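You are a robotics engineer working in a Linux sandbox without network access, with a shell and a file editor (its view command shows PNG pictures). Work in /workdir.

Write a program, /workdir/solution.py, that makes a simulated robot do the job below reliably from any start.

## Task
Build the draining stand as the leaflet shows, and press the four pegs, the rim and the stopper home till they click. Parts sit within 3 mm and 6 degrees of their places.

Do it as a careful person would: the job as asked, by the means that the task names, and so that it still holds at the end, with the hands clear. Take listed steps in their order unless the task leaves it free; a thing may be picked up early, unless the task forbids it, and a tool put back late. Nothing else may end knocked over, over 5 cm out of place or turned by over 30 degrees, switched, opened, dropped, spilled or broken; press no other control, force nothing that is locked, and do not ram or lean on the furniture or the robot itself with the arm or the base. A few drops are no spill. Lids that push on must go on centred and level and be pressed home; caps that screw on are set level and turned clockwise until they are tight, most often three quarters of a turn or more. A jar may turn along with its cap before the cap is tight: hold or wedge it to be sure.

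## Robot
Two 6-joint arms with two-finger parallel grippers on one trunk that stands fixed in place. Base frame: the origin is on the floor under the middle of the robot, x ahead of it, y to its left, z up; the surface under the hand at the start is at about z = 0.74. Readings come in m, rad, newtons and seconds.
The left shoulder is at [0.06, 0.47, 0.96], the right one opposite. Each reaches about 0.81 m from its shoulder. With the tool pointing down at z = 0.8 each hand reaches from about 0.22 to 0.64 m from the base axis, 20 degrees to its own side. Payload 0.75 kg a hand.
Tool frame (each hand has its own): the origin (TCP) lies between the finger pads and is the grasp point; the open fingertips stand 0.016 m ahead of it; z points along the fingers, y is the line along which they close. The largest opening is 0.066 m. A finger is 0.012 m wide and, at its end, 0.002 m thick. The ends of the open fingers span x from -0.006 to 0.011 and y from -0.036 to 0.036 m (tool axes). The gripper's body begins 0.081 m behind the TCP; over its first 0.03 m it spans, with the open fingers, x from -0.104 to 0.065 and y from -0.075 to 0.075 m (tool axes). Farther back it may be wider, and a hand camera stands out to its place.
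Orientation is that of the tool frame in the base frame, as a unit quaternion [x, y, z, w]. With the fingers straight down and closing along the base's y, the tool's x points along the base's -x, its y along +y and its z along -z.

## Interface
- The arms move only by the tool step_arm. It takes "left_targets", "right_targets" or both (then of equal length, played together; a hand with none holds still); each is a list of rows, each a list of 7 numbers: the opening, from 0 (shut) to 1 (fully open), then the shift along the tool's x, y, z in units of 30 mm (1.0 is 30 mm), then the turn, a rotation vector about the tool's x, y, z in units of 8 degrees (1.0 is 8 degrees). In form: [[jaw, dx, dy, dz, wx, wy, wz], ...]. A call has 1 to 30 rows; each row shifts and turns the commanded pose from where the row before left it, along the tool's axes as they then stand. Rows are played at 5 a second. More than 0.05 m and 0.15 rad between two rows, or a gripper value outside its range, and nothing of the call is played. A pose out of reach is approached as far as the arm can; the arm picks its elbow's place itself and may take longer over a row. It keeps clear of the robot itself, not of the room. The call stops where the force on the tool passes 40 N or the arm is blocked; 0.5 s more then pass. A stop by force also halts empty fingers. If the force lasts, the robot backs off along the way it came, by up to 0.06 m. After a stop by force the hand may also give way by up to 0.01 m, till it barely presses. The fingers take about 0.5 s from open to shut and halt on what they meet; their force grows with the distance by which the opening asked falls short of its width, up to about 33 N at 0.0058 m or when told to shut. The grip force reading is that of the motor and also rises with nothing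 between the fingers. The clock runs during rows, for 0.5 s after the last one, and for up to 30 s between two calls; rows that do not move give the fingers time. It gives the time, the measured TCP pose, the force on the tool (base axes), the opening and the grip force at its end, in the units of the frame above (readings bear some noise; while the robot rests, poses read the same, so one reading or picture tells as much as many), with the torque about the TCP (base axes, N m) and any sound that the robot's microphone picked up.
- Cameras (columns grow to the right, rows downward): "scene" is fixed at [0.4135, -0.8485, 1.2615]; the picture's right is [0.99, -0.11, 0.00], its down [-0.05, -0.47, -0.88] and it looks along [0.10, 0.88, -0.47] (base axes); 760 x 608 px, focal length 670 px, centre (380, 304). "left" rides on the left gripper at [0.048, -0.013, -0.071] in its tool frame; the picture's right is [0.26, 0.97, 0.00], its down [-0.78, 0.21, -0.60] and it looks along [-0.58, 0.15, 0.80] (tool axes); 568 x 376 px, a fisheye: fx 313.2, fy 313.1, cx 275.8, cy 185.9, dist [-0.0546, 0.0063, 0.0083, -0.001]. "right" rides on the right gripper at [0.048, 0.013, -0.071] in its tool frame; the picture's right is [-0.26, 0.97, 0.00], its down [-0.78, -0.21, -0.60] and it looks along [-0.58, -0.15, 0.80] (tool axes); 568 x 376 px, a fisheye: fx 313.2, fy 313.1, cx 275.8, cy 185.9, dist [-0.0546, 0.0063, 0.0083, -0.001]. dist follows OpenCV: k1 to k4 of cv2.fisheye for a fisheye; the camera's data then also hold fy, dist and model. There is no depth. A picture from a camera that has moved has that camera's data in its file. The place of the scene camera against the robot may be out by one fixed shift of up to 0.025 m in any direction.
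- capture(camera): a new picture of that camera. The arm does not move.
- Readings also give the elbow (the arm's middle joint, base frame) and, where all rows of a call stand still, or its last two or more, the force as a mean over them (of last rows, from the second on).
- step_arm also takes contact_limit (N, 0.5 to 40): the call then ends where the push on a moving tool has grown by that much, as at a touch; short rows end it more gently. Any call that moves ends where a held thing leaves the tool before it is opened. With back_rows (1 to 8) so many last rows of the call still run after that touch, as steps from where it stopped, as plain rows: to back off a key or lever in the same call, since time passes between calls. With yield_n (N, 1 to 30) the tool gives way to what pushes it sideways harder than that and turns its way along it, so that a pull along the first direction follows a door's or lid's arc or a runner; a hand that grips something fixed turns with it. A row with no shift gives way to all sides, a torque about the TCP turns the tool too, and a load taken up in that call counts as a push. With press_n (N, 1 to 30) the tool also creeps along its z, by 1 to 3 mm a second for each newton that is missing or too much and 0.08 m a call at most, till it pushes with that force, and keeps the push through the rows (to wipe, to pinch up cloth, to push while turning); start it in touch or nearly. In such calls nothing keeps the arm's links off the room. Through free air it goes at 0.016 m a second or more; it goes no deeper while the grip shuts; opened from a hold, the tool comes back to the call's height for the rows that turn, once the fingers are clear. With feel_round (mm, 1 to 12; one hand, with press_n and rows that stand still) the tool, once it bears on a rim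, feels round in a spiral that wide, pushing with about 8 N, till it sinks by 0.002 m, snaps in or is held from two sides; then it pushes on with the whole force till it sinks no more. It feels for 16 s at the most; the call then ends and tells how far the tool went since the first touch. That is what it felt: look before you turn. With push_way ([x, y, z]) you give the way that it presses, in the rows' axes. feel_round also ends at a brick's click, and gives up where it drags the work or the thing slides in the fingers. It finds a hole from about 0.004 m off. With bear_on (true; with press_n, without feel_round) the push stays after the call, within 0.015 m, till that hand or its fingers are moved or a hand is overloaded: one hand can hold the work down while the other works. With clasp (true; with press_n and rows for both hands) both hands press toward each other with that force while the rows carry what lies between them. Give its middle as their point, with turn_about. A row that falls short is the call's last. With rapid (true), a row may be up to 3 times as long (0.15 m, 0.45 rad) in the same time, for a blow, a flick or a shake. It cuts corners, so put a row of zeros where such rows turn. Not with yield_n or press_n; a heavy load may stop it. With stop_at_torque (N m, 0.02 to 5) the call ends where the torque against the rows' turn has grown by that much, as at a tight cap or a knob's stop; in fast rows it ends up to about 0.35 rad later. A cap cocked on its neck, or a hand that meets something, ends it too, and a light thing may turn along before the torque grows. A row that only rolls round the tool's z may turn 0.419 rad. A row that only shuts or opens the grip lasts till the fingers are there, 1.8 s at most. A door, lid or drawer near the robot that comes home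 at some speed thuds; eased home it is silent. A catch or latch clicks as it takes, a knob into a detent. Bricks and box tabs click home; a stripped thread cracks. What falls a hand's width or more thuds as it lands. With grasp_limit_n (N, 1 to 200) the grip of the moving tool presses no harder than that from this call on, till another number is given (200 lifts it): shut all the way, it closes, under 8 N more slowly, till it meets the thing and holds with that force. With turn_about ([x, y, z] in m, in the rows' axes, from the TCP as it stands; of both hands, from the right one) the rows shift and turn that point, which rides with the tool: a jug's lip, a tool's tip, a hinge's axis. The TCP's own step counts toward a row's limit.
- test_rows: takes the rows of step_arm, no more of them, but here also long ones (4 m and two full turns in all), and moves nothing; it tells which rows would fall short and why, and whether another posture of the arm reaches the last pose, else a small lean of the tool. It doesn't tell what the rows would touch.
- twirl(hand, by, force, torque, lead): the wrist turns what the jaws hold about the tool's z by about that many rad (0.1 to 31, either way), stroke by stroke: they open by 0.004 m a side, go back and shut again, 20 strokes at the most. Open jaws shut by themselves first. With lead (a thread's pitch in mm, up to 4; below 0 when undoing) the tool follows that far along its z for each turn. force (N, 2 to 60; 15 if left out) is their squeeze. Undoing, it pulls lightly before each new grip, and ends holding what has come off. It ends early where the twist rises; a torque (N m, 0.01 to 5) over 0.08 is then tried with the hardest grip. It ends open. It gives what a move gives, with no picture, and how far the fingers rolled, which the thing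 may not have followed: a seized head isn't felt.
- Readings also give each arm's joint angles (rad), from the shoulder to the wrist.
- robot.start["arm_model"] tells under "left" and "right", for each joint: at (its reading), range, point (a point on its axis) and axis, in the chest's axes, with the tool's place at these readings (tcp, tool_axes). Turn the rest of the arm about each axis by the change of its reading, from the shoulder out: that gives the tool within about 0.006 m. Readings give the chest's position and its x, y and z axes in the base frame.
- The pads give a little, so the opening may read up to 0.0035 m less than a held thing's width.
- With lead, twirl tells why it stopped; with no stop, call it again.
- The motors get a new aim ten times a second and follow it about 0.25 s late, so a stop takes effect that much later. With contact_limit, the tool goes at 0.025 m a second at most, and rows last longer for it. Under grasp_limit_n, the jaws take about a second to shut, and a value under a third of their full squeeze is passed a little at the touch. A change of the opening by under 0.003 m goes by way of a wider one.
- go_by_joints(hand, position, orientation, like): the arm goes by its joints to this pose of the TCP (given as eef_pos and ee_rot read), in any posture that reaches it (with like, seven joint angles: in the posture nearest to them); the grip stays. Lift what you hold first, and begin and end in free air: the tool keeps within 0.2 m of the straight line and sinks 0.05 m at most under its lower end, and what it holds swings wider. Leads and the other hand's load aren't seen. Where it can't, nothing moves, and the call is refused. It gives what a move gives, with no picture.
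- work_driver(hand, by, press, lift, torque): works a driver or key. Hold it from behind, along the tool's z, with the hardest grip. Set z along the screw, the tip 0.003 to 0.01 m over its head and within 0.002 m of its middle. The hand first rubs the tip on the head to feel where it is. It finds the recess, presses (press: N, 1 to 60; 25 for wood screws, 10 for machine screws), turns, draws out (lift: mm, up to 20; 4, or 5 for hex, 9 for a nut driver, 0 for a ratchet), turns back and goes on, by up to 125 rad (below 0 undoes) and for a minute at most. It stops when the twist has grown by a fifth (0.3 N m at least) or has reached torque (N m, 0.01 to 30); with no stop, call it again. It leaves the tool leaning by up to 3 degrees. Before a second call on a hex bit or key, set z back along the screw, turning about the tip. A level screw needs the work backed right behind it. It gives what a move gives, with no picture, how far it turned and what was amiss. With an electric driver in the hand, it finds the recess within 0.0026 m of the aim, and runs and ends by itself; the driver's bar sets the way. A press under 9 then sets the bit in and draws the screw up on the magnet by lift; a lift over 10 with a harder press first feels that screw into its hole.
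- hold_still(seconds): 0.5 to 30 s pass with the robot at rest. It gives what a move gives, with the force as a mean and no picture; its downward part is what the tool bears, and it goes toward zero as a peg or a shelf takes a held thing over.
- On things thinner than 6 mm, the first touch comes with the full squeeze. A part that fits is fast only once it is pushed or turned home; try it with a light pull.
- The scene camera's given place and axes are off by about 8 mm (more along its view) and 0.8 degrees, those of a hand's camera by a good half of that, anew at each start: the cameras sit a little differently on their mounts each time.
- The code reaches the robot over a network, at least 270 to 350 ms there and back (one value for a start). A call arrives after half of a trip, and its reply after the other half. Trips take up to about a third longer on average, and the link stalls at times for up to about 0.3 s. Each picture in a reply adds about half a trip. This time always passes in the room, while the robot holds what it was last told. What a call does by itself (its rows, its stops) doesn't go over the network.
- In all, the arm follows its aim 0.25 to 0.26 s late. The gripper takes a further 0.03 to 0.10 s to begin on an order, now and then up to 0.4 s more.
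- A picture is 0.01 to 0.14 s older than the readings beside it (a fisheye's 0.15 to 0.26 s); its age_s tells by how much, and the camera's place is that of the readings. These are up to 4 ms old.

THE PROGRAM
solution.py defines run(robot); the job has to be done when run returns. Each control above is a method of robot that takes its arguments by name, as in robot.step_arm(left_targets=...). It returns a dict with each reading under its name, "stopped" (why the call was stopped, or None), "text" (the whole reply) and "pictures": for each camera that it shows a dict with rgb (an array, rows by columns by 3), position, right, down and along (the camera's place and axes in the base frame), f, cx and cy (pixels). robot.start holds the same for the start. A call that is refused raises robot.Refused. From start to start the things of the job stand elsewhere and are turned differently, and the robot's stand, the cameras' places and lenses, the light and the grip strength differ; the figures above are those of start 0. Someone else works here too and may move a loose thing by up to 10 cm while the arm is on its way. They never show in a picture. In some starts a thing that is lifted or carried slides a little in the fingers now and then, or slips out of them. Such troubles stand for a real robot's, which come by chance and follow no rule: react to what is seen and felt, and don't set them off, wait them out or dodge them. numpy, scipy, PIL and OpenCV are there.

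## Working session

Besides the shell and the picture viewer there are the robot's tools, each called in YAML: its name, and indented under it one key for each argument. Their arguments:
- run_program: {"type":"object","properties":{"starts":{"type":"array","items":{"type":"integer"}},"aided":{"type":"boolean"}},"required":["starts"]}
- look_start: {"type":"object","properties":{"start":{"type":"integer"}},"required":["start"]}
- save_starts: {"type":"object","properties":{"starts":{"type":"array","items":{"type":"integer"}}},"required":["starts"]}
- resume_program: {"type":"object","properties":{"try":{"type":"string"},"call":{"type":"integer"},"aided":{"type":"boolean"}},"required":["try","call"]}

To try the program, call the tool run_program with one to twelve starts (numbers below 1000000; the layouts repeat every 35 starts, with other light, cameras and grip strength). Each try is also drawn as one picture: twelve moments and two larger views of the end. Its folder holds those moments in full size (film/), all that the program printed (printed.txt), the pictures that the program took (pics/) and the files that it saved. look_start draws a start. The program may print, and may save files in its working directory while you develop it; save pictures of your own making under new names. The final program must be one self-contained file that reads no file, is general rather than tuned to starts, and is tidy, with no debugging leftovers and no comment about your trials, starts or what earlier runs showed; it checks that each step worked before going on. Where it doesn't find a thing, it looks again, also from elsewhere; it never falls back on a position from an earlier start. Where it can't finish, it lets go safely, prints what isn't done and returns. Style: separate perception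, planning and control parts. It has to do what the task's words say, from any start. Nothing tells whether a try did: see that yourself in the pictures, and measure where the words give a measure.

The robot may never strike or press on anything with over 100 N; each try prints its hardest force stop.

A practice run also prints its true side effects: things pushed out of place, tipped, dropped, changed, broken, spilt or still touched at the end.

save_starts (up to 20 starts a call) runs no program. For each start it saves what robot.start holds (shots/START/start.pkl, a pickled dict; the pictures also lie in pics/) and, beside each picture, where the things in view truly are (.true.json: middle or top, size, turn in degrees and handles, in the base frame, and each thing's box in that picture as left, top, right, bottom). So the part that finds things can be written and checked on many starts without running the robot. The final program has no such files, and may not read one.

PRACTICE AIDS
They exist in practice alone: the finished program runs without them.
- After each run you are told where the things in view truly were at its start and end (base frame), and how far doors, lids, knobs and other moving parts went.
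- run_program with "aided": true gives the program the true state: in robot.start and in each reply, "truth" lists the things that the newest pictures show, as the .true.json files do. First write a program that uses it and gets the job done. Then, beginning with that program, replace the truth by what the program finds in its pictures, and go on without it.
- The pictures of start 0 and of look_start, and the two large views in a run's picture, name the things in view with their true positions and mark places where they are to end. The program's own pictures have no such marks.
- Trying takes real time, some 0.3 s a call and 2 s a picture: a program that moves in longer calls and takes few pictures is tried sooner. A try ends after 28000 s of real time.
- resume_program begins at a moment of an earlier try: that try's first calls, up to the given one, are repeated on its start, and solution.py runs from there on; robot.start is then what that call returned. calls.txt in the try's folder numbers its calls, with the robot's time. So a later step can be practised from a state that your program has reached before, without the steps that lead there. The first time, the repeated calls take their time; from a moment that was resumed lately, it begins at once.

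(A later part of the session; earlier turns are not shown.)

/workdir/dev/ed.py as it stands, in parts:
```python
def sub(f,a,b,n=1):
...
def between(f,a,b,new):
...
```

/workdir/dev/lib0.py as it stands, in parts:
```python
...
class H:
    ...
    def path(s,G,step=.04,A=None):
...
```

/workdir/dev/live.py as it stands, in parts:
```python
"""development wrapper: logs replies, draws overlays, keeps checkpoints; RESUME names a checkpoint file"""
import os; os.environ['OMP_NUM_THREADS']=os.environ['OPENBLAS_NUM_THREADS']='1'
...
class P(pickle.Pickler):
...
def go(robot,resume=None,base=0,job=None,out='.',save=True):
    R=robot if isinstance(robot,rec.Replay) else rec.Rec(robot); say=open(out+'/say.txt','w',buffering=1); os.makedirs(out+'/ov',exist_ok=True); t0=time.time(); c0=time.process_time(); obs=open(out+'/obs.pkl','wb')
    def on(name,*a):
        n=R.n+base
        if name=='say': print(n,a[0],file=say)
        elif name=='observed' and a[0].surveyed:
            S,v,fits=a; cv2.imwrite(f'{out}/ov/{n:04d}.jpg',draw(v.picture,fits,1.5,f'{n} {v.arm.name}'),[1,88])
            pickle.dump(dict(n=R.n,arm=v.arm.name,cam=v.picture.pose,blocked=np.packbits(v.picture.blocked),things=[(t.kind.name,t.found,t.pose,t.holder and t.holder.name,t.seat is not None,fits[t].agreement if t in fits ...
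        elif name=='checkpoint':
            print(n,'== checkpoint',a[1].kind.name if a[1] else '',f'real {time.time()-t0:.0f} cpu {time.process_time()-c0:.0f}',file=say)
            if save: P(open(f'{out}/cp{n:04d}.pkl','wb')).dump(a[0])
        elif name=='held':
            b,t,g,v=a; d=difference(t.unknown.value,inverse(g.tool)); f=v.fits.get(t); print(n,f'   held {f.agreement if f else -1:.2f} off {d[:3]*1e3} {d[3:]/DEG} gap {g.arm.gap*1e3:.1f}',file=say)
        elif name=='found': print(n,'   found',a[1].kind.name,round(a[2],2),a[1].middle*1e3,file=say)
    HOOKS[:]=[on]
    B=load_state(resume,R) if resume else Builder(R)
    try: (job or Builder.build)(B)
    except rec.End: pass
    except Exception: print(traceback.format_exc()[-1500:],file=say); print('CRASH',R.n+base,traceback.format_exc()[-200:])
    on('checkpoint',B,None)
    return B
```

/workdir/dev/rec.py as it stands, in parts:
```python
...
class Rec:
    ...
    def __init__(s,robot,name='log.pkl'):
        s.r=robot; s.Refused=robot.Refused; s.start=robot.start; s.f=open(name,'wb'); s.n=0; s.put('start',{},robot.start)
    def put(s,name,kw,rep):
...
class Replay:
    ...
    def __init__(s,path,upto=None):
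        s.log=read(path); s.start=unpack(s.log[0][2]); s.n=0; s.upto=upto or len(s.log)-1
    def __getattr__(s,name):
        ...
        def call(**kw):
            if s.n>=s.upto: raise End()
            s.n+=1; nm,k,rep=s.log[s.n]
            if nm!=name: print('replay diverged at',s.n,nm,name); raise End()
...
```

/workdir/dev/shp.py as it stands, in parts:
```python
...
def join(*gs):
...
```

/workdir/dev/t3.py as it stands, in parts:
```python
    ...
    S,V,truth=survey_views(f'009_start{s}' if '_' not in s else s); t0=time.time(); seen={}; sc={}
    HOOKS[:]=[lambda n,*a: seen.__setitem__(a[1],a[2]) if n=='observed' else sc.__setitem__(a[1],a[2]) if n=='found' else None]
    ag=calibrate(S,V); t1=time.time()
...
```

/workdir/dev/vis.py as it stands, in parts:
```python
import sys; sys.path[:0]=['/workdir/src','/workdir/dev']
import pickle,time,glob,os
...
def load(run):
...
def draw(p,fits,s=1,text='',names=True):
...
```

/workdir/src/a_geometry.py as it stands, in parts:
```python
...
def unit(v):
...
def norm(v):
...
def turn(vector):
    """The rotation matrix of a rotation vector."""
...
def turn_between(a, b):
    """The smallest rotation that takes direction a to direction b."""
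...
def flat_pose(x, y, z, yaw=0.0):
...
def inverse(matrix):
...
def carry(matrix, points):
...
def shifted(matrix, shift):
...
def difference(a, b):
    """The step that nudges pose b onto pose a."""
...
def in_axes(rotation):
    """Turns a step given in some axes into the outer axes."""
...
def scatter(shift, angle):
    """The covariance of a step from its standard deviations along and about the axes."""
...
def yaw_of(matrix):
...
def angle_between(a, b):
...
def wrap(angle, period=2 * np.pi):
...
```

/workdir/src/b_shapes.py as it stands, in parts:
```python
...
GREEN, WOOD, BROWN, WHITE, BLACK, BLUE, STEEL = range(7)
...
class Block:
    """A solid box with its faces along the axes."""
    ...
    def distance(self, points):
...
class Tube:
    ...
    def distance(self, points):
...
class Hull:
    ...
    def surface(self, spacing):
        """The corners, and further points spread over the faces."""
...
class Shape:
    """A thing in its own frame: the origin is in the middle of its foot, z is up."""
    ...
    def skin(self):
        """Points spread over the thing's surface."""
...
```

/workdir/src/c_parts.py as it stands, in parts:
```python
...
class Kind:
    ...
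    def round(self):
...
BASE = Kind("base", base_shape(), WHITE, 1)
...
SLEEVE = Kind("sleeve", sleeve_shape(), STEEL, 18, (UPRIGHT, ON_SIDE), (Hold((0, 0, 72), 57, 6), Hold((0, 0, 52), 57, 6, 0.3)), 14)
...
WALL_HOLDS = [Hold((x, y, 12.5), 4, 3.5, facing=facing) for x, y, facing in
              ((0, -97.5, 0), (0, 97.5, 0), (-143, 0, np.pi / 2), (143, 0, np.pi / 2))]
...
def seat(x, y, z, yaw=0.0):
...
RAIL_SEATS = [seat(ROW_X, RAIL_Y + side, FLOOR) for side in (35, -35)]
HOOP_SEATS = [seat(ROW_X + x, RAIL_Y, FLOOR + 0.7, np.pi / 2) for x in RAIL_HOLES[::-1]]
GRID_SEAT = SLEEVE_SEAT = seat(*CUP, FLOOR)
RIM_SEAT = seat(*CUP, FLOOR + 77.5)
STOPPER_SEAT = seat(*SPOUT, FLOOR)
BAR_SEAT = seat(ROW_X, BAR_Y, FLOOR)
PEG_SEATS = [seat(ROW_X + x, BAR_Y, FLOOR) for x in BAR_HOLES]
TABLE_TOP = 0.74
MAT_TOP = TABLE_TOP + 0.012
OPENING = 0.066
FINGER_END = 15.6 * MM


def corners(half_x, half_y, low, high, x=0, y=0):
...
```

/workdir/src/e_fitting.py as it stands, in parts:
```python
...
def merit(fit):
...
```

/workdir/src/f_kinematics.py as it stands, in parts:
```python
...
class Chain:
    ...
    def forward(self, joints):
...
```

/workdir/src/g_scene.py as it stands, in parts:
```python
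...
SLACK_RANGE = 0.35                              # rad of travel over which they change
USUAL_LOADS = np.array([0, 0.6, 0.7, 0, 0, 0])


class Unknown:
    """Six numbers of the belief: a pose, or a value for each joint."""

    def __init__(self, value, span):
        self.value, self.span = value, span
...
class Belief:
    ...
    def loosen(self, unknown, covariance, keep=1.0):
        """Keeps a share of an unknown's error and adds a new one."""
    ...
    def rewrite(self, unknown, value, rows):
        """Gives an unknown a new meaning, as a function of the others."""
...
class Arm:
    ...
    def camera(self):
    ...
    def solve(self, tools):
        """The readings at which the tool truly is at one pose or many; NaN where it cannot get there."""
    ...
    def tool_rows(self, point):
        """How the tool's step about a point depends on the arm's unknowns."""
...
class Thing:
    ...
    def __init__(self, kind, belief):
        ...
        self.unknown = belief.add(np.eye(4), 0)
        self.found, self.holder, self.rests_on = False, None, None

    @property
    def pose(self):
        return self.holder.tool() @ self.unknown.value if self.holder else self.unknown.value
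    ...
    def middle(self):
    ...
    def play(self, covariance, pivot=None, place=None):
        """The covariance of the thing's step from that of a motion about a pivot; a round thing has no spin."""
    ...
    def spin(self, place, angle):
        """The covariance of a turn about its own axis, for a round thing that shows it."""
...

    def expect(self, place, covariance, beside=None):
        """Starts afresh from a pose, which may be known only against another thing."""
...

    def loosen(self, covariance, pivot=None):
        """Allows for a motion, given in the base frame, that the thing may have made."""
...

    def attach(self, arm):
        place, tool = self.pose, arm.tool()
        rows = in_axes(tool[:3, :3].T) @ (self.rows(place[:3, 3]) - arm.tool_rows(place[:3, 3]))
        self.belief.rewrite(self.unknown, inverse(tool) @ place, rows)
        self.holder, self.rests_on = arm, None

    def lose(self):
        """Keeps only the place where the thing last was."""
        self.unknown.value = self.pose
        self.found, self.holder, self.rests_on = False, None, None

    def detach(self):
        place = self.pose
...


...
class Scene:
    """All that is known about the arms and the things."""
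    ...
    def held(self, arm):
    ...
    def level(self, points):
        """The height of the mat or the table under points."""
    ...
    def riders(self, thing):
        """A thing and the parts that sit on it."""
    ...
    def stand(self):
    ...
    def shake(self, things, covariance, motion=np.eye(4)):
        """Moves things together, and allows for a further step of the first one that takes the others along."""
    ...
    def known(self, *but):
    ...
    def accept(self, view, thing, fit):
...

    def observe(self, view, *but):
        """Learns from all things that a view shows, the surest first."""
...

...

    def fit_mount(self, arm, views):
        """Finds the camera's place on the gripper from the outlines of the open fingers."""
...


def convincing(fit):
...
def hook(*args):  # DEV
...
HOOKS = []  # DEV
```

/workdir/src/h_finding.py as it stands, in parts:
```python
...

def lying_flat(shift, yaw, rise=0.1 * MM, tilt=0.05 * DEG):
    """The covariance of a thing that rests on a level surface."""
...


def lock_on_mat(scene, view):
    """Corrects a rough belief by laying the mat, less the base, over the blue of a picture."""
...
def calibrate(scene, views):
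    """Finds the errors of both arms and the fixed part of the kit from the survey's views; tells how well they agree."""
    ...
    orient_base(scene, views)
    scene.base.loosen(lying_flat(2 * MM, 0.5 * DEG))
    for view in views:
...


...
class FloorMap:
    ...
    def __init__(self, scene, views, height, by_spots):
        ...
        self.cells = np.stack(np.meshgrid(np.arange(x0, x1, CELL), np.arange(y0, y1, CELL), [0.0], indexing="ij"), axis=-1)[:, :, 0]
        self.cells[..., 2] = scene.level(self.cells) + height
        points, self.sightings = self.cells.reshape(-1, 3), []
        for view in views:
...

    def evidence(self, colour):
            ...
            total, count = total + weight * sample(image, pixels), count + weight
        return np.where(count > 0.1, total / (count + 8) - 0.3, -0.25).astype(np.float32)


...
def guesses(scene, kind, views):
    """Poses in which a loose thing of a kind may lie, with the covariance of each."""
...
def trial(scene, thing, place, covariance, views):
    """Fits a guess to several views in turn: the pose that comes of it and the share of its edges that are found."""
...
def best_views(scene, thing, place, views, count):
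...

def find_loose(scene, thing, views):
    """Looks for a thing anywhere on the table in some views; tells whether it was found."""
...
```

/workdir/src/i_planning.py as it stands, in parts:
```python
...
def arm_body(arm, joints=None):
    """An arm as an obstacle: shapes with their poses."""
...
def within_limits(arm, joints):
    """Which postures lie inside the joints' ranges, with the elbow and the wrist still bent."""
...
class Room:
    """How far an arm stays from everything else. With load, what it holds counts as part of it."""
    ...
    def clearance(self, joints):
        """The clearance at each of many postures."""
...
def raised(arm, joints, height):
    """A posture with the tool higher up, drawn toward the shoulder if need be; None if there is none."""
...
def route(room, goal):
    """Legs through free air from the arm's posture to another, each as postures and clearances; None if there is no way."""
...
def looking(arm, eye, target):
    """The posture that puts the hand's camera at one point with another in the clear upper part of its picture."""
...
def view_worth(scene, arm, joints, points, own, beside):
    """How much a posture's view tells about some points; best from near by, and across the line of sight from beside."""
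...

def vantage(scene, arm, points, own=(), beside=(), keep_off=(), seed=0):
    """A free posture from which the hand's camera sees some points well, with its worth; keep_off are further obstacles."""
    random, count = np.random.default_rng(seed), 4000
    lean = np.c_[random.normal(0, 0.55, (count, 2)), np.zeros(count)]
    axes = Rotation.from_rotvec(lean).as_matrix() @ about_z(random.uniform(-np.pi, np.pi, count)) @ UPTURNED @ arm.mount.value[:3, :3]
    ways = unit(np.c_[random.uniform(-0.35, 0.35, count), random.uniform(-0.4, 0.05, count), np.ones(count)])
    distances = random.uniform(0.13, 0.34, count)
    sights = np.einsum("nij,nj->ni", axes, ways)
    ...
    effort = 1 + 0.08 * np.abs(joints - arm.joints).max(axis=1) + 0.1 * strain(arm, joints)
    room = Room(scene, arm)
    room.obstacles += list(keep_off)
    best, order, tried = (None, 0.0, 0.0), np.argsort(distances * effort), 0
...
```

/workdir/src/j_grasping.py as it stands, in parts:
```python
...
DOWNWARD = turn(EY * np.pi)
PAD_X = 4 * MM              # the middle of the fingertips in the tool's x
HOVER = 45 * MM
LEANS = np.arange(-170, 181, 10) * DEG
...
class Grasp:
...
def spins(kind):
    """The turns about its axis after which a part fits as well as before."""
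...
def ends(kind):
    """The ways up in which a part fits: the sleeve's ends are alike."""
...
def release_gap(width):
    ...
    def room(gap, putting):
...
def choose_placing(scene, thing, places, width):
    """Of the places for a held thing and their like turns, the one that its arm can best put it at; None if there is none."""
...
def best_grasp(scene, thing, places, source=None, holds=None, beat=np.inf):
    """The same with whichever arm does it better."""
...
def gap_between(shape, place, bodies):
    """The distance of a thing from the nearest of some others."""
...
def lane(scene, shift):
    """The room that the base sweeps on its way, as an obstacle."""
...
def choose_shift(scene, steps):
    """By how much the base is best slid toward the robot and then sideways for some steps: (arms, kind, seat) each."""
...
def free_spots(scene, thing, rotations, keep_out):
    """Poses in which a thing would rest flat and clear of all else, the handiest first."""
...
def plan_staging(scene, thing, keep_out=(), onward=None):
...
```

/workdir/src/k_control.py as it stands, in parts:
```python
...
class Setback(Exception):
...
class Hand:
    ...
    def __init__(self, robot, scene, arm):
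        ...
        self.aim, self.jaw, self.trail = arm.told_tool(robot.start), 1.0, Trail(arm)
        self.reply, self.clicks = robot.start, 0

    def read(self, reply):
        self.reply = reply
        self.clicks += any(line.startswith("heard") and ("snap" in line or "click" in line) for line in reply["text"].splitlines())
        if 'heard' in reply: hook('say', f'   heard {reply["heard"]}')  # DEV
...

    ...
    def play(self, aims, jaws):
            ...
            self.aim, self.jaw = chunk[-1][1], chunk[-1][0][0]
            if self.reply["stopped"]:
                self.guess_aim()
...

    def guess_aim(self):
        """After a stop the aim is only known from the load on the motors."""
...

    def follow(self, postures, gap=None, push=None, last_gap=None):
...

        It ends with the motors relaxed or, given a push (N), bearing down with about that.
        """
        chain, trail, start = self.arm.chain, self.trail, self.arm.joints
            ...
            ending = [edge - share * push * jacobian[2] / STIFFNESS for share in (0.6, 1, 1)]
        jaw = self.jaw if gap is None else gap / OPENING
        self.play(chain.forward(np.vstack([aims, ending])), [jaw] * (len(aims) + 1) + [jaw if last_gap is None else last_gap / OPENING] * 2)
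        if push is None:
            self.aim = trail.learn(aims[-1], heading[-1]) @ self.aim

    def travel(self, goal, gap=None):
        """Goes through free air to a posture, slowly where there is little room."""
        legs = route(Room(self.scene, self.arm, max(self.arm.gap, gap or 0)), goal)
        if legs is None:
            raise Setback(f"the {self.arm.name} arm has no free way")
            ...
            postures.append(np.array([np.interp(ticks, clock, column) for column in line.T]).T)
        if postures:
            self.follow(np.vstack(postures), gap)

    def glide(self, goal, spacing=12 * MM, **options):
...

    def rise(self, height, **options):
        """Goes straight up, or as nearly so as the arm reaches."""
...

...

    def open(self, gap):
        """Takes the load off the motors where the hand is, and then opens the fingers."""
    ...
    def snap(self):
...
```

```bash
cd /workdir; ls runs/011_start8 | head -50; ls runs/011_start8/film; cat runs/011_start8/printed.txt | head; ls shots/0 shots/0/pics; python -c "
import json;d=json.load(open('/workdir/shots/0/pics/000_scene.true.json'));print(str(d)[:1500])"
```

```text
calls.txt
cp0065.pkl
cp0095.pkl
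cp0126.pkl
cp0153.pkl
cp0180.pkl
cp0206.pkl
cp0234.pkl
cp0261.pkl
cp0290.pkl
cp0316.pkl
cp0347.pkl
cp0375.pkl
cp0405.pkl
cp0435.pkl
cp0460.pkl
film
film.png
log.pkl
obs.pkl
ov
pics
printed.txt
say.txt
solution.py
00_0s.png
01_29s.png
02_72s.png
03_124s.png
04_161s.png
05_232s.png
06_298s.png
07_421s.png
08_522s.png
09_648s.png
10_887s.png
11_974s.png
CRASH 460 .name} arm was stopped: {self.reply['stopped']}")
k_control.Setback: the right arm was stopped: stopped in row 9 (right hand): the held thing left the tool; the commanded pose is now the measured one

shots/0:
pics
start.pkl

shots/0/pics:
000_left.json
000_left.png
000_left.true.json
000_right.json
000_right.png
000_right.true.json
000_scene.json
000_scene.png
000_scene.true.json
{'time_s': 0.0, 'things': [{'name': 'draining base', 'centre': [0.525, 0.065, 0.763], 'size': [0.29, 0.2, 0.022], 'yaw': -90.0, 'tilt': 0, 'foot_top_z': [0.752, 0.774], 'box': [324, 267, 475, 370]}, {'name': 'plate rail', 'centre': [0.365, 0.33, 0.761], 'size': [0.204, 0.022, 0.018], 'yaw': -90.0, 'tilt': 0, 'foot_top_z': [0.752, 0.77], 'box': [282, 225, 297, 277]}, {'name': 'plate rail', 'centre': [0.42, 0.33, 0.761], 'size': [0.204, 0.022, 0.018], 'yaw': -90.0, 'tilt': 0, 'foot_top_z': [0.752, 0.77], 'box': [313, 225, 327, 276]}, {'name': 'peg bar', 'centre': [0.329, 0.007, 0.762], 'size': [0.204, 0.028, 0.02], 'yaw': -90.0, 'tilt': 0, 'foot_top_z': [0.752, 0.772], 'box': [244, 298, 273, 383]}, {'name': 'plate hoop', 'centre': [0.55, 0.435, 0.802], 'size': [0.008, 0.08, 0.092], 'yaw': -90.0, 'tilt': 0, 'foot_top_z': [0.756, 0.848], 'box': [364, 185, 402, 221]}, {'name': 'plate hoop', 'centre': [0.55, 0.399, 0.802], 'size': [0.008, 0.08, 0.092], 'yaw': -90.0, 'tilt': 0, 'foot_top_z': [0.756, 0.848], 'box': [365, 191, 405, 227]}, {'name':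 'plate hoop', 'centre': [0.55, 0.363, 0.802], 'size': [0.008, 0.08, 0.092], 'yaw': -90.0, 'tilt': 0, 'foot_top_z': [0.756, 0.848], 'box': [367, 197, 407, 234]}, {'name': 'plate hoop', 'centre': [0.55, 0.327, 0.802], 'size': [0.008, 0.08, 0.092], 'yaw': -90.0, 'tilt': 0, 'foot_top_z': [0.756, 0.848], 'box': [368, 203, 410, 241]}, {'name': 'plate hoop', 'centre': [0.55, 0.291, 0.802], 'size': [0.008, 0.08, 0.092], 'yaw': -90.0, 'tilt': 0, 'foo
```

```bash
cd /workdir && cat > /tmp/p1.py <<'EOF'
import sys; sys.path.insert(0,'/workdir/dev')
from ed import *
# ---- scene
between('g_scene.py','    def observe(self, view, *but):','    def fit_mount','''    def observe(self, view, *suspects):
        """Learns from all things that a view shows, the surest first; tells whether one of the suspects has moved."""
        self.enter(view)
        unsure = [rider for thing in suspects for rider in self.riders(thing)]
        moved = [self.track(view, thing, thing.doubts() if thing in suspects else ()) for thing in self.known(*unsure) + unsure]
        hook('observed', self, view)  # DEV
        return any(moved)

    def track(self, view, thing, doubts):
        """Learns from a thing that may have moved by one of ever wider doubts; tells whether it has."""
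        best, chosen = self.fit(view, thing), None
        for doubt in doubts:
            if merit(best) < 12 or best.agreement < 0.9:
                fit = self.fit(view, thing, doubt)
                if convincing(fit) and merit(fit) > (1.2 * merit(best) + 2) * (1 if convincing(best) else 0.9):
                    best, chosen = fit, doubt
        if chosen is not None:
            hook('say', f'   MOVED {thing.kind.name} {difference(best.pose, thing.pose) * np.repeat([1e3, 1 / DEG], 3)} agr {best.agreement:.2f}')  # DEV
            self.shake(self.riders(thing), chosen)
        if convincing(best):
            self.accept(view, thing, best)
        view.fits[thing] = best
        return chosen is not None

''')
sub('g_scene.py','''    def expect(self, place, covariance, beside=None):''','''    def sliding(self, shift, angle):
        """The covariance of a held thing's step as it slides and turns between the pads."""
        tool = self.holder.tool()
        axes = in_axes(tool[:3, :3])
        return self.play(axes @ scatter(np.array([1, 0.1, 1]) * shift, np.array([0.35, 1, 0.35]) * angle) @ axes.T, carry(tool, PINCH))

    def doubts(self):
        """Ever wider covariances of a step that the thing may have made unseen."""
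        if self.holder:
            return [self.sliding(3 * MM, 6 * DEG), self.sliding(8 * MM, 18 * DEG)]
        if self.kind is BASE:
            return [lying_flat(4 * MM, 2 * DEG), lying_flat(15 * MM, 6 * DEG)]
        if self.rests_on:
            return [self.play(scatter(2 * MM, 3 * DEG))]
        return [self.play(lying_flat(4 * MM, 6 * DEG, 1.5 * MM, 2 * DEG)) + self.spin(self.pose, 5 * DEG),
                self.play(lying_flat(12 * MM, 20 * DEG, 3 * MM, 4 * DEG)) + self.spin(self.pose, 7 * DEG)]

    def expect(self, place, covariance, beside=None):''')
between('g_scene.py','    def loosen(self, covariance, pivot=None):','    def attach(self, arm):','')
between('g_scene.py','    def attach(self, arm):','    def detach(self):','''    def attach(self, arm):
        place, tool = self.pose, arm.tool()
        rows = in_axes(tool[:3, :3].T) @ (self.rows(place[:3, 3]) - arm.tool_rows(place[:3, 3]))
        self.belief.rewrite(self.unknown, inverse(tool) @ place, rows)
        self.holder, self.rests_on, self.taken_from = arm, None, place

    def lose(self):
        """Keeps only the place where the thing last was."""
        self.unknown.value = self.pose
        self.found, self.holder, self.rests_on = False, None, None

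''')
sub('g_scene.py','''        self.found, self.holder, self.rests_on = False, None, None

    @property
    def pose(self):''','''        self.found, self.holder, self.rests_on, self.taken_from = False, None, None, np.eye(4)

    @property
    def pose(self):''')
sub('g_scene.py','''USUAL_LOADS = np.array([0, 0.6, 0.7, 0, 0, 0])
''','''USUAL_LOADS = np.array([0, 0.6, 0.7, 0, 0, 0])


def lying_flat(shift, yaw, rise=0.1 * MM, tilt=0.05 * DEG):
    """The covariance of a thing that rests on a level surface."""
    return scatter((shift, shift, rise), (tilt, tilt, yaw))
''')
between('h_finding.py','def lying_flat(','def lock_on_mat','')
sub('h_finding.py',"scene.base.loosen(lying_flat(2 * MM, 0.5 * DEG))","scene.shake([scene.base], lying_flat(2 * MM, 0.5 * DEG))")
sub('c_parts.py',"FINGER_END = 15.6 * MM\n","FINGER_END = 15.6 * MM\nPINCH = np.array([4, 0, 11]) * MM       # the middle of the fingertips' pads in the tool's frame\n")
sub('j_grasping.py',"PAD_X = 4 * MM              # the middle of the fingertips in the tool's x\n","")
sub('j_grasping.py',"-PAD_X,","-PINCH[0],")
between('h_finding.py','def find_loose(',None,'''def best_guess(scene, thing, candidates, views):
    """The score, the fitted pose and the covariance of the candidate that the views bear out best."""
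    best = (0.0, None, None)
    for place, covariance, liking in candidates:
        chosen = best_views(scene, thing, place, views, 4)
        fitted, agreement = trial(scene, thing, place, covariance, chosen)
        hook('trial', scene, thing, place, fitted, agreement * liking, chosen)  # DEV
        if agreement * liking > best[0]:
            best = (agreement * liking, fitted, covariance)
    return best


def find_loose(scene, thing, views, hints=()):
    """Looks for a lost thing in some views, anywhere on the table and at some likely poses; tells whether it was found."""
    likely = [(place, scatter(3 * MM, 4 * DEG), 1.0) for place in hints]
    score, place, covariance = best_guess(scene, thing, likely + guesses(scene, thing.kind, views), views)
    if score > 0.4:
        thing.expect(place, thing.play(np.minimum(covariance, scatter(2 * MM, 3 * DEG)), place=place) + thing.spin(place, 2 * DEG), scene.mat)
    hook('found', scene, thing, score)  # DEV
    return thing.found


def find_base(scene, views):
    """Looks for the base anywhere on the mat, and moves the parts on it along; tells whether it was found."""
    base = scene.base
    candidates = [(base.pose, lying_flat(5 * MM, 2 * DEG), 1.0)]
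    for place, _, _ in guesses(scene, BASE, views):
        yaw = yaw_of(base.pose) + wrap(yaw_of(place) - yaw_of(base.pose), np.pi)
        candidates.append((flat_pose(*place[:2, 3], MAT_TOP, yaw), lying_flat(8 * MM, 4 * DEG), 1.0))
    score, place, _ = best_guess(scene, base, candidates, views)
    if score > 0.4:
        scene.shake(scene.stand(), lying_flat(2 * MM, 1 * DEG), place @ inverse(base.pose))
    hook('found', scene, base, score)  # DEV
    return score > 0.4
''')
sub('h_finding.py','''        return np.where(count > 0.1, total / (count + 8) - 0.3, -0.25).astype(np.float32)''','''        told = (count > 0.1) & ((colour != WHITE) | (self.levels > TABLE_TOP))
        return np.where(told, total / (count + 8) - 0.3, -0.25).astype(np.float32)''')
sub('h_finding.py','''        self.cells[..., 2] = scene.level(self.cells) + height
''','''        self.levels = scene.level(self.cells)
        self.cells[..., 2] = self.levels + height
''')
# ---- planning
sub('i_planning.py','def vantage(scene, arm, points, own=(), beside=(), keep_off=(), seed=0):','def vantage(scene, arm, points, own=(), beside=(), keep_off=(), seed=0, nearest=0.13):')
sub('i_planning.py','random.uniform(0.13, 0.34, count)','random.uniform(nearest, 0.34, count)')
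sub('i_planning.py','''    room = Room(scene, arm)
    room.obstacles += list(keep_off)''','''    room = Room(scene, arm, OPENING)
    room.obstacles += list(keep_off)''')
# ---- control
sub('k_control.py','self.reply, self.clicks = robot.start, 0','self.reply, self.clicked, self.width = robot.start, False, 0.0')
sub('k_control.py','self.clicks += any(','self.clicked |= any(')
between('k_control.py','''            if self.reply["stopped"]:''','    def guess_aim','''            stopped, held = self.reply["stopped"], self.scene.held(self.arm)
            if stopped:
                self.guess_aim()
            if held and (self.arm.gap < 0.5 * self.width or "left the tool" in (stopped or "")):
                held.lose()
                raise Setback(f"the {held.kind.name} slipped out of the fingers")
            if stopped:
                raise Setback(f"the {self.arm.name} arm was {stopped}")

''')
sub('k_control.py','''        jaw = self.jaw if gap is None else gap / OPENING
        self.play(chain.forward(np.vstack([aims, ending])), [jaw] * (len(aims) + 1) + [jaw if last_gap is None else last_gap / OPENING] * 2)
''','''        jaw = self.jaw if gap is None else gap / OPENING
        poses = [self.aim] * int(jaw != self.jaw) + list(chain.forward(np.vstack([aims, ending])))
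        self.play(poses, [jaw] * (len(poses) - 2) + [jaw if last_gap is None else last_gap / OPENING] * 2)
''')
sub('k_control.py','''        It ends with the motors relaxed or, given a push (N), bearing down with about that.
''','''        The fingers take the one gap before the move and the other at its end. It ends with the motors
        relaxed or, given a push (N), bearing down with about that.
''')
sub('k_control.py','''        """Goes through free air to a posture, slowly where there is little room."""
        legs = route(Room(self.scene, self.arm, max(self.arm.gap, gap or 0)), goal)
''','''        """Goes through free air to a posture, slowly where there is little room; the fingers have a gap when it is there."""
        legs = route(Room(self.scene, self.arm, min(self.arm.gap, gap or OPENING)), goal)
''')
sub('k_control.py','''        if postures:
            self.follow(np.vstack(postures), gap)
''','''        self.follow(np.vstack(postures or [goal]), gap if gap and gap < self.arm.gap - 2 * MM else None, last_gap=gap)
''')
between('k_control.py','    def rise(self','    def open(self','''    def widest(self, joints, gap):
        """The full opening if there is room to open that far at a posture, else the given gap."""
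        rooms = [Room(self.scene, self.arm, wider) for wider in np.linspace(gap, OPENING, 4)[1:]]
        return OPENING if min(room.clearance(joints[None])[0] for room in rooms) > 4 * MM else gap

    def rise(self, height):
        """Goes straight up, or as nearly so as the arm reaches; empty fingers then open wide if they have room."""
        goal = raised(self.arm, self.arm.joints, height)
        if goal is None:
            raise Setback(f"the {self.arm.name} arm cannot rise")
        self.glide(self.arm.tool(goal), 9 * MM, last_gap=self.widest(goal, self.jaw * OPENING) if self.jaw else None)

    def shut(self):
        self.play([self.aim] * 2, [0, 0])
        self.width, self.clicked = self.arm.gap, False

''')
EOF
python /tmp/p1.py && cat > src/l_steps.py <<'EOF'
from k_control import *  # DEV
EOF
rm src/l_steps.py
cat >> src/j_grasping.py <<'EOF'


# ======================================================================================
# Planning, part 5: the steps of the leaflet.
# ======================================================================================


def feet_of(kind, place):
    """The points on which a part stands at a pose."""
    upturned = kind is SLEEVE and place[2, 2] < 0
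    return carry(place, np.array(kind.feet) * MM + upturned * kind.shape.high[2] * EZ)


@dataclass(eq=False)
class Step:
    """A part and its seat on the base. The parts of the carriers form that seat."""
    base: Thing
    part: Thing
    seat: np.ndarray
    carriers: tuple = ()
    clicked: bool = False

    @property
    def done(self):
        return self.part.rests_on is self.base

    @property
    def place(self):
        """Where the part belongs, given how the carriers have come to sit."""
        drifts = [step.part.middle - carry(step.place, step.part.shape.middle) for step in self.carriers]
        return shifted(self.base.pose @ self.seat, np.mean(drifts or [np.zeros(3)], axis=0).clip(-1.5 * MM, 1.5 * MM) * (1, 1, 0))

    @property
    def release_place(self):
        return shifted(self.place, self.part.kind.drop * MM * EZ)

    def errors(self):
        """How far the part's feet are beside their places, how far the higher one is above its place, and how much it leans."""
        kind, place = self.part.kind, self.part.pose
        feet, homes = feet_of(kind, place), feet_of(kind, self.place)
        offsets = min(feet - homes, feet - homes[::-1], key=norm)
        lean = angle_between(place[:3, 2] * (np.sign(place[2, 2]) if kind is SLEEVE else 1), EZ)
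        return np.linalg.norm(offsets[:, :2], axis=1).max(), offsets[:, 2].max(), lean

    @property
    def height(self):
        return self.errors()[1]

    @property
    def engaged(self):
        """Whether the part has passed the mouth of its seat."""
        beside, above, lean = self.errors()
        return beside < 5 * MM and above < (self.part.kind.entry - 4) * MM and lean < 8 * DEG

    @property
    def home(self):
        beside, above, lean = self.errors()
        return beside < 2.8 * MM and abs(above) < 2.8 * MM and lean < 5 * DEG and self.clicked == self.part.kind.clicks

    def nearest_place(self):
        """Of the like poses in which the part is home, the one nearest to its present pose."""
        kind, now = self.part.kind, self.part.pose
        end = max(ends(kind), key=lambda option: option[2, 2] * now[2, 2])
        if kind.round:
            return pose((self.place @ end)[:3, 3], turn_between(now[:3, 2], end[:3, 2]) @ now[:3, :3])
        return min(self.place @ spins(kind), key=lambda option: norm(difference(option, now)[3:]))


def near_arms(scene, thing):
    """The arm that is nearest to a thing, and the other one too if it is about as near."""
    reach = {arm: norm(arm.chain.shoulder - thing.middle) for arm in scene.arms}
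    return [arm for arm in sorted(reach, key=reach.get) if reach[arm] < min(reach.values()) + 0.15]


def leaflet(scene):
    """The steps in the leaflet's order, in three stretches; for each stretch the base may stand elsewhere."""
    def steps(parts, seats, carriers=()):
        shoulder = near_arms(scene, parts[0])[0].chain.shoulder
        parts = sorted(parts, key=lambda part: (not part.found, norm(part.middle - scene.base.middle)))
        seats = sorted(seats, key=lambda place: -norm((scene.base.pose @ place)[:3, 3] - shoulder))
        return [Step(scene.base, part, place, carriers) for part, place in zip(parts, seats)]

    rails, sleeve, bar = steps(scene.rails, RAIL_SEATS), steps([scene.sleeve], [SLEEVE_SEAT]), steps([scene.bar], [BAR_SEAT])
    return [rails + steps(scene.hoops, HOOP_SEATS, rails),
            steps([scene.grid], [GRID_SEAT]) + sleeve + steps([scene.rim], [RIM_SEAT], sleeve) + steps([scene.stopper], [STOPPER_SEAT]),
            bar + steps(scene.pegs, PEG_SEATS, bar)]
EOF
cat > src/l_job.py <<'EOF'
from k_control import *  # DEV
# ======================================================================================
# Control, part 2: both hands and their cameras together.
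# ======================================================================================

# Where the camera looks from and to in the survey, for the left hand; the right one mirrors it.
SURVEY = [((0.36, 0.17, 1.10), (0.54, 0.04)), ((0.43, 0.25, 1.05), (0.53, 0.06)), ((0.26, 0.13, 1.06), (0.40, 0.03)),
          ((0.27, 0.31, 1.06), (0.42, 0.28)), ((0.46, 0.34, 1.07), (0.66, 0.30)), ((0.48, 0.56, 1.05), (0.60, 0.42)),
          ((0.27, 0.50, 1.06), (0.43, 0.49)), ((0.38, 0.60, 1.05), (0.39, 0.42))]
AROUND = np.array([(0, 0, 0), (1, 0, 0), (-1, 0, 0), (0, 1, 0), (0, -1, 0)])


class Crew:
    """Both hands: keeps them out of each other's way and looks through their cameras."""

    def __init__(self, robot):
        self.scene = Scene(robot.start)
        self.hands = {arm: Hand(robot, self.scene, arm) for arm in self.scene.arms}
        self.random = np.random.default_rng(0)

    def free_arms(self):
        return [arm for arm in self.scene.arms if not self.scene.held(arm)]

    def park(self, arm):
        self.hands[arm].travel(arm.solve(pose((0.27, 0.46 * arm.side, 1.02), DOWNWARD)))

    def go(self, arm, goal, gap=None, then=()):
        """Takes an arm to a posture; the other one makes way if it is near that or the postures to come."""
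        scene, other, postures = self.scene, self.scene.other(arm), np.array([goal, *then])
        if np.isnan(postures).any():
            raise Setback(f"the {arm.name} arm cannot reach")
        near = Room(scene, arm, OPENING)
        near.obstacles, near.floor = arm_body(other), 0
        if near.clearance(postures).min() < 18 * MM or route(Room(scene, arm), goal) is None:
            self.park(other)
        self.hands[arm].travel(goal, gap)

    def look(self, arms, *suspects):
        """Takes a picture with each of some arms and learns from them; tells which of the suspects were seen."""
        views = [self.hands[arm].snap() for arm in arms]
        if any([self.scene.observe(view, *suspects) for view in views][1:]):
            self.scene.observe(views[0])
        return [thing for thing in suspects if any(convincing(view.fits[thing]) for view in views)]

    def watch(self, arm, points, own=(), then=(), afresh=False):
        """Brings an idle arm's camera to where it sees some points, clear of the other arm's postures to come."""
        scene, worker = self.scene, self.scene.other(arm)
        beside = [worker.camera()[:3, 3]] + [arm.camera()[:3, 3]] * afresh
        keep_off = [body for joints in then for body in arm_body(worker, joints)]
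        now = 0 if afresh else view_worth(scene, arm, arm.joints, points, own, beside)
        for _ in range(3 if now < 0.6 else 0):
            goal, worth = vantage(scene, arm, points, own, beside, keep_off, self.random)
            hook('say', f'   watch {now:.2f} -> {worth:.2f}')  # DEV
            if worth < 1.35 * now + 0.02:
                return
            if route(Room(scene, arm), goal) is not None:
                return self.hands[arm].travel(goal, OPENING)

    def confirm(self, arms, thing, *others):
        """Looks at a thing that may have moved, if need be from elsewhere too; tells whether it was seen."""
        if thing in self.look(arms, *others, thing):
            return True
        for arm in sorted(self.free_arms(), key=lambda each: each is arms[0]):
            self.watch(arm, carry(thing.pose, thing.shape.skin[::len(thing.shape.skin) // 20]), [thing], afresh=True)
            if thing in self.look([arm], *others, thing):
                return True
        return False

    def survey(self, wander=0.0):
        """Views of the whole table, from points that stray from the usual ones by up to some distance."""
        views = []
        for arm in self.free_arms():
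            self.park(self.scene.other(arm))
            for eye, target in SURVEY:
                mirror, stray = np.array([1, arm.side, 1]), self.random.uniform(-wander, wander, 3) * (1, 1, 0)
                goal = looking(arm, eye * mirror + stray, np.r_[target, MAT_TOP] * mirror)
                if within_limits(arm, goal):
                    self.hands[arm].travel(goal, OPENING)
                    views.append(self.hands[arm].snap())
        return views

    def scan(self, middle):
        """Views from several sides of the table round a point."""
        scene, views = self.scene, []
        points = np.r_[middle[:2], MAT_TOP + 15 * MM] + np.vstack([AROUND * 0.04, AROUND[1:] * 0.1])
        unknown = (Shape([], [Block(130, 130, 0, 110)]), pose((*middle[:2], MAT_TOP)))
        for arm in [arm for arm in self.free_arms() for _ in range(2)]:
            goal, worth = vantage(scene, arm, points, (), [view.picture.pose[:3, 3] for view in views], [unknown], self.random, 0.22)
            if worth > 0.03 and route(Room(scene, arm), goal) is not None:
                self.hands[arm].travel(goal, OPENING)
                views.append(self.hands[arm].snap())
                scene.observe(views[-1])
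        return views

    def seek(self, thing, hints=()):
        """Finds a thing again: near where it last was, or else anywhere on the table."""
        scene, views = self.scene, []
        for wider in range(3):
            fresh = self.survey(0.03 * wider) if wider else self.scan(thing.middle)
            for view in fresh if wider else ():
                scene.observe(view)
            views += fresh
            if views and (find_base(scene, views) if thing is scene.base else find_loose(scene, thing, views, [thing.pose, thing.taken_from, *hints])):
                for view in views:
                    scene.observe(view)
                return
        raise Setback(f"the {thing.kind.name} cannot be found")


# ======================================================================================
# Control, part 3: handling the parts.
# ======================================================================================

PUSHES = (3, 7, 11, 15)     # N, one after the other until a part clicks


class Handler:
    """Picks things up, puts them down or into their seats, and slides the base."""

    def __init__(self, crew):
        self.crew, self.scene, self.hands = crew, crew.scene, crew.hands

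    def grip(self, thing, grasp):
        """Closes a hand on a thing, after a look at whether it is still there."""
        arm, hand, name = grasp.arm, self.hands[grasp.arm], thing.kind.name
        hook('say', f' grip {name} {arm.name} cost {grasp.cost:.1f} {grasp.hold.point} lean {angle_between((thing.pose @ grasp.tool)[:3, 2], -EZ) / DEG:.0f} gap {grasp.gap * 1e3:.0f}')  # DEV
        planned = thing.pose @ grasp.tool
        over = arm.solve(shifted(planned, HOVER * EZ))
        self.crew.go(arm, over, None if np.isnan(over).any() else hand.widest(over, grasp.gap), [arm.solve(planned)])
        if not self.crew.confirm([arm], thing):
            if thing is self.scene.base:
                self.crew.seek(thing)
            else:
                thing.lose()
            raise Setback(f"the {name} is not where it was")
        tool = thing.pose @ grasp.tool
        if norm(difference(tool, planned) * np.repeat([1, 0.05], 3)) > 8 * MM or norm(arm.joints - over) > 0.1:
            raise Setback(f"the {name} lies otherwise than it seemed")
        hand.glide(shifted(tool, 11 * MM * EZ), 10 * MM, gap=grasp.gap)
        if hand.settle(tool, 1.4 * MM, PINCH)[2] > (grasp.hold.depth + 2) * MM:
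            raise Setback(f"the fingers do not get down beside the {name}")
        hand.shut()
        hook('say', f'   gripped {arm.gap * 1e3:.1f} of {grasp.hold.width}')  # DEV
        if not max(grasp.width - 4.5 * MM, 1.5 * MM) < arm.gap < grasp.width + 2.5 * MM:
            raise Setback(f"the grip on the {name} is {arm.gap / MM:.0f} mm wide")

    def take(self, thing, grasp):
        self.grip(thing, grasp)
        thing.attach(grasp.arm)
        pinch = carry(thing.unknown.value, np.array(grasp.hold.point) * MM)
        if abs(pinch[1]) < 5 * MM:
            thing.unknown.value = shifted(thing.unknown.value, -pinch[1] * EY)
        self.scene.shake([thing], thing.play(scatter(0.8 * MM, 1.5 * DEG), carry(grasp.arm.tool(), PINCH)))

    def lift(self, thing):
        self.hands[thing.holder].rise(35 * MM)
        seen = self.crew.look([thing.holder], thing)
        hook('held', self, thing, seen)  # DEV

    def let_go(self, arm, gap=None):
        thing, hand = self.scene.held(arm), self.hands[arm]
        if thing:
            thing.detach()
        hand.open(gap or release_gap(arm.gap + 1 * MM))

    def set_down(self, thing, places):
        """Puts a held thing on the table, at the first of some places that will do."""
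        scene, arm, hand = self.scene, thing.holder, self.hands[thing.holder]
        place = next((chosen for place in places if (chosen := choose_placing(scene, thing, place[None], arm.gap)) is not None), None)
        if place is None:
            raise Setback(f"the {thing.kind.name} cannot be put down as it is held")

        def tool(height):
            return shifted(place, height * MM * EZ) @ inverse(thing.unknown.value)

        self.crew.go(arm, arm.solve(tool(35)), then=[arm.solve(tool(0))])
        scene.shake([thing], thing.sliding(1 * MM, 2 * DEG))
        self.crew.look([arm], thing)
        hand.glide(tool(7))
        hand.glide(tool(0), 4 * MM, push=1)
        self.let_go(arm)
        landed = shifted(place, (thing.middle - carry(place, thing.shape.middle)) * (1, 1, 0))
        thing.expect(landed, thing.play(lying_flat(2 * MM, 3 * DEG, 0.3 * MM, 0.3 * DEG), place=landed) + thing.spin(landed, 3 * DEG), scene.mat)
        hand.rise(HOVER)
        if not self.crew.confirm([arm], thing):
            thing.lose()

    def discard(self, thing):
        """Puts a held thing on some free spot: in a pose in which it rests, or failing that as it hangs."""
        resting_ways = [turn(EZ * yaw) @ rest for rest in thing.kind.rests for yaw in np.arange(0, 360, 45) * DEG]
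        spots = [itertools.islice(free_spots(self.scene, thing, ways, ()), 30) for ways in (resting_ways, [thing.pose[:3, :3]])]
        self.set_down(thing, itertools.chain(*spots))

    def put_aside(self, thing, grasp, place):
        hook('say', f' aside {thing.kind.name} to {place[:3, 3] * 1e3} yaw {yaw_of(place) / DEG:.0f}')  # DEV
        self.take(thing, grasp)
        self.lift(thing)
        self.set_down(thing, [place])

    def haul(self, shift):
        """Slides the base by a wall that faces the way it is to go."""
        scene, base = self.scene, self.scene.base
        facing = [unit(base.pose[:3, :3] @ np.multiply(hold.point, (1, 1, 0))) @ unit(shift) for hold in WALL_HOLDS]
        holds = [replace(hold, cost=0.5 * (1 - way)) for hold, way in zip(WALL_HOLDS, facing) if abs(way) > 0.7]
        grasp = best_grasp(scene, base, shifted(base.pose, shift)[None], holds=holds)
        if grasp is None:
            raise Setback("no hand can slide the base")
        arm, hand = grasp.arm, self.hands[grasp.arm]
        self.grip(base, grasp)
        start = arm.tool()
        try:
            hand.glide(shifted(start, 0.1 * shift + 2.5 * MM * EZ), 5 * MM)
            hand.glide(shifted(start, shift + 1.5 * MM * EZ), 8 * MM)
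        finally:
            scene.shake(scene.stand(), lying_flat(4 * MM, 3 * DEG, 0, 0), pose((arm.tool()[:3, 3] - start[:3, 3]) * (1, 1, 0)))
        self.let_go(arm)
        hand.rise(2 * HOVER)
        if not self.crew.confirm([arm], base):
            self.crew.seek(base)
        hook('say', f'   hauled {base.pose[:3, 3] * 1e3} {yaw_of(base.pose) / DEG:.1f}')  # DEV

    def tool_over(self, step, place, height):
        """The tool's pose that holds a step's part some millimetres above its seat, turned as at a place."""
        upright = pose(carry(place, (0, 0, 0)) + feet_of(step.part.kind, step.place).mean(axis=0) - feet_of(step.part.kind, place).mean(axis=0), place[:3, :3])
        return shifted(upright, height * MM * EZ) @ inverse(step.part.unknown.value)

    def bring_over(self, step, afresh):
        """Holds a part over its seat and measures both with both cameras."""
        scene, part, kind, arm = self.scene, step.part, step.part.kind, step.part.holder
        idle = scene.other(arm)
        for _ in range(2):
            place = choose_placing(scene, part, step.release_place[None], arm.gap)
            if place is None:
                self.discard(part)
                raise Setback(f"the {kind.name} cannot be put in as it was held")
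            over, *then = [arm.solve(step.tool(place, height)) for height in (kind.entry + 15, kind.drop, 55)]
            self.crew.go(arm, over, then=then)
            mouths = feet_of(kind, step.place) + (kind.entry + 3) * MM * EZ
            ring = AROUND * 9 * MM + np.abs(AROUND).sum(axis=1, keepdims=True) * 6 * MM * EZ
            self.crew.watch(idle, (mouths[:, None] + ring).reshape(-1, 3), [part], then, afresh)
            scene.shake([part], part.sliding(1 * MM, 2 * DEG))
            seen = self.crew.look([arm, idle], scene.base, part)
            hook('report', self, step, f'over {[t.kind.name for t in seen]}')  # DEV
            if scene.base not in seen and not self.crew.confirm([idle], scene.base):
                self.crew.seek(scene.base)
            elif part not in seen and not self.crew.confirm([arm], part):
                raise Setback(f"the {kind.name} is not seen in the hand")
            beside, _, lean = step.errors()
            if beside < 9 * MM and lean < 5 * DEG:
                return
        raise Setback(f"the {kind.name} does not come to hang over its seat")

    def enter(self, step, spread):
        """Lowers a part lightly until it passes the mouth of its seat; it goes up again where it meets the rim."""
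        part, kind, hand = step.part, step.part.kind, self.hands[step.part.holder]
        place, feet = step.nearest_place(), carry(part.unknown.value, carry(inverse(part.pose), feet_of(kind, part.pose)))
        aside = spread * turn(EZ * self.crew.random.uniform(0, np.pi))[0]
        for offset in (0 * aside, aside, -aside):
            hand.settle(shifted(step.tool(place, kind.entry + 3), offset), 0.8 * MM, feet)
            hook('report', self, step, 'aligned')  # DEV
            hand.glide(shifted(step.tool(place, kind.entry - 7), offset), 3 * MM)
            hook('report', self, step, 'pecked')  # DEV
            if step.engaged:
                return
            hand.glide(shifted(hand.arm.tool(), 9 * MM * EZ), 5 * MM)
        raise Setback(f"the {kind.name} does not enter its seat")

    def press(self, step):
        """Pushes a part home: harder and harder until it clicks, if it is one that does."""
        kind, hand, place = step.part.kind, self.hands[step.part.holder], step.nearest_place()
        for push in PUSHES if kind.clicks else PUSHES[:1]:
            hand.glide(step.tool(place, 0), 4 * MM, push=push)
            hook('report', self, step, f'press {push}')  # DEV
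            if hand.clicked or not -4 * MM < step.height < 7 * MM:
                break
        if not hand.clicked and step.height > 3.5 * MM:
            raise Setback(f"the {kind.name} sticks on its way home")

    def leave(self, step):
        """Lets go of a part in its seat, and sees whether it is home."""
        scene, part, kind, arm = self.scene, step.part, step.part.kind, step.part.holder
        step.clicked |= kind.clicks and self.hands[arm].clicked
        place = step.nearest_place()
        self.let_go(arm, arm.gap + 5 * MM if kind.drop else None)
        part.expect(place, part.play(lying_flat(1 * MM, 1 * DEG, 3 * MM, 1.5 * DEG), place=place) + part.spin(place, 3 * DEG), scene.base)
        self.hands[arm].rise(HOVER)
        seen = self.crew.confirm([arm, scene.other(arm)], part, scene.base)
        hook('report', self, step, f'left {seen} {step.clicked} rel {(inverse(scene.base.pose) @ part.pose)[:3, 3] * 1e3}')  # DEV
        if not (step.clicked or seen):
            part.lose()
            raise Setback(f"the {kind.name} is not seen in its seat")
        if not (step.clicked or step.home):
            raise Setback(f"the {kind.name} is not home")
        part.rests_on = scene.base

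    def recover(self):
        """Opens fingers that hold nothing, and takes the hands up from whatever they are near."""
        for arm, hand in self.hands.items():
            if not self.scene.held(arm) and hand.jaw == 0:
                self.let_go(arm)
            if Room(self.scene, arm).clearance(arm.joints[None])[0] < 8 * MM:
                hand.rise(30 * MM)


# ======================================================================================
# The job.
# ======================================================================================


class Builder:
    """Works through the leaflet, and tries a step again when it does not work."""

    def __init__(self, robot):
        self.crew = Crew(robot)
        self.scene, self.handler, self.stretches = self.crew.scene, Handler(self.crew), []

    def take_stock(self, attempt):
        scene = self.scene
        views = self.crew.survey(0.02 * attempt)
        agreement = calibrate(scene, views)
        hook('say', f'stock {agreement:.2f} cast {scene.left.cast} {scene.right.cast}')  # DEV
        if agreement < 0.5:
            raise Setback("the mat and the base are not made out")
        for thing in (scene.bar, *scene.rails, scene.sleeve, scene.rim, scene.grid, scene.stopper):
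            find_loose(scene, thing, views)
        for view in views:
            scene.observe(view)
        scene.surveyed, self.stretches = True, leaflet(scene)

    def find_lost(self, attempt):
        for thing in self.scene.things:
            if not thing.found:
                self.crew.seek(thing)

    def bring_base(self, steps, attempt):
        """Slides the base to where the hands can best do some steps, after clearing its way."""
        scene, handler = self.scene, self.handler
        for thing in filter(None, map(scene.held, scene.arms)):
            handler.discard(thing)
        self.find_lost(attempt)
        shift = choose_shift(scene, [(near_arms(scene, step.part), step.part.kind, step.seat) for step in steps])
        hook('say', f'base shift {shift * 1e3}')  # DEV
        for thing in scene.known(scene.mat, scene.hoop_holder, scene.peg_holder, *scene.stand()) if norm(shift) else ():
            if gap_between(thing.shape, thing.pose, [lane(scene, shift)]) < 5 * MM:
                _, grasp, place = plan_staging(scene, thing, [lane(scene, shift)])
                if grasp is None:
                    raise Setback(f"the {thing.kind.name} cannot be taken out of the base's way")
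                handler.put_aside(thing, grasp, place)
        for leg in (shift * EX, shift * EY):
            if norm(leg):
                handler.haul(leg)

    def fetch(self, step):
        """Takes a step's part with a grip that suits its seat, by way of a better spot if need be."""
        scene, part, place = self.scene, step.part, step.release_place
        grasp = best_grasp(scene, part, place[None])
        if not step.engaged and (grasp is None or grasp.cost > 2.5):
            cost, first, spot = plan_staging(scene, part, onward=place)
            hook('say', f' direct {grasp and grasp.cost} staged {cost}')  # DEV
            if first and (grasp is None or cost < grasp.cost):
                self.handler.put_aside(part, first, spot)
                grasp = best_grasp(scene, part, place[None]) if part.found else None
        if grasp is None:
            raise Setback(f"no hand can take the {part.kind.name} to its seat")
        self.handler.take(part, grasp)

    def mount(self, step, attempt):
        """Does a step, or goes on with it from wherever its part is."""
        scene, handler, part = self.scene, self.handler, step.part
        if not part.found:
            self.crew.seek(part, [step.place])
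        if not part.holder:
            if step.home:
                part.rests_on = scene.base
                return
            self.fetch(step)
            if not step.engaged:
                handler.lift(part)
        try:
            if not step.engaged:
                handler.bring_over(step, afresh=attempt % 3 == 2)
                handler.enter(step, spread=min(attempt, 3) * 0.6 * MM)
            if not part.kind.drop:
                handler.press(step)
        except Setback:
            if not (part.holder and self.crew.hands[part.holder].clicked):
                raise
        finally:
            scene.shake(scene.stand(), lying_flat(0.7 * MM, 0.3 * DEG, 0, 0))
            for carrier in step.carriers:
                scene.shake([carrier.part], lying_flat(0.25 * MM, 0.1 * DEG, 0, 0))
        handler.leave(step)

    def persist(self, action, *arguments, attempts):
        """Tries an action until it works; tells whether it did."""
        for attempt in range(attempts):
            try:
                if attempt:
                    self.handler.recover()
                action(*arguments, attempt)
                return True
            except Setback as setback:
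                print(f"Setback: {setback}.")
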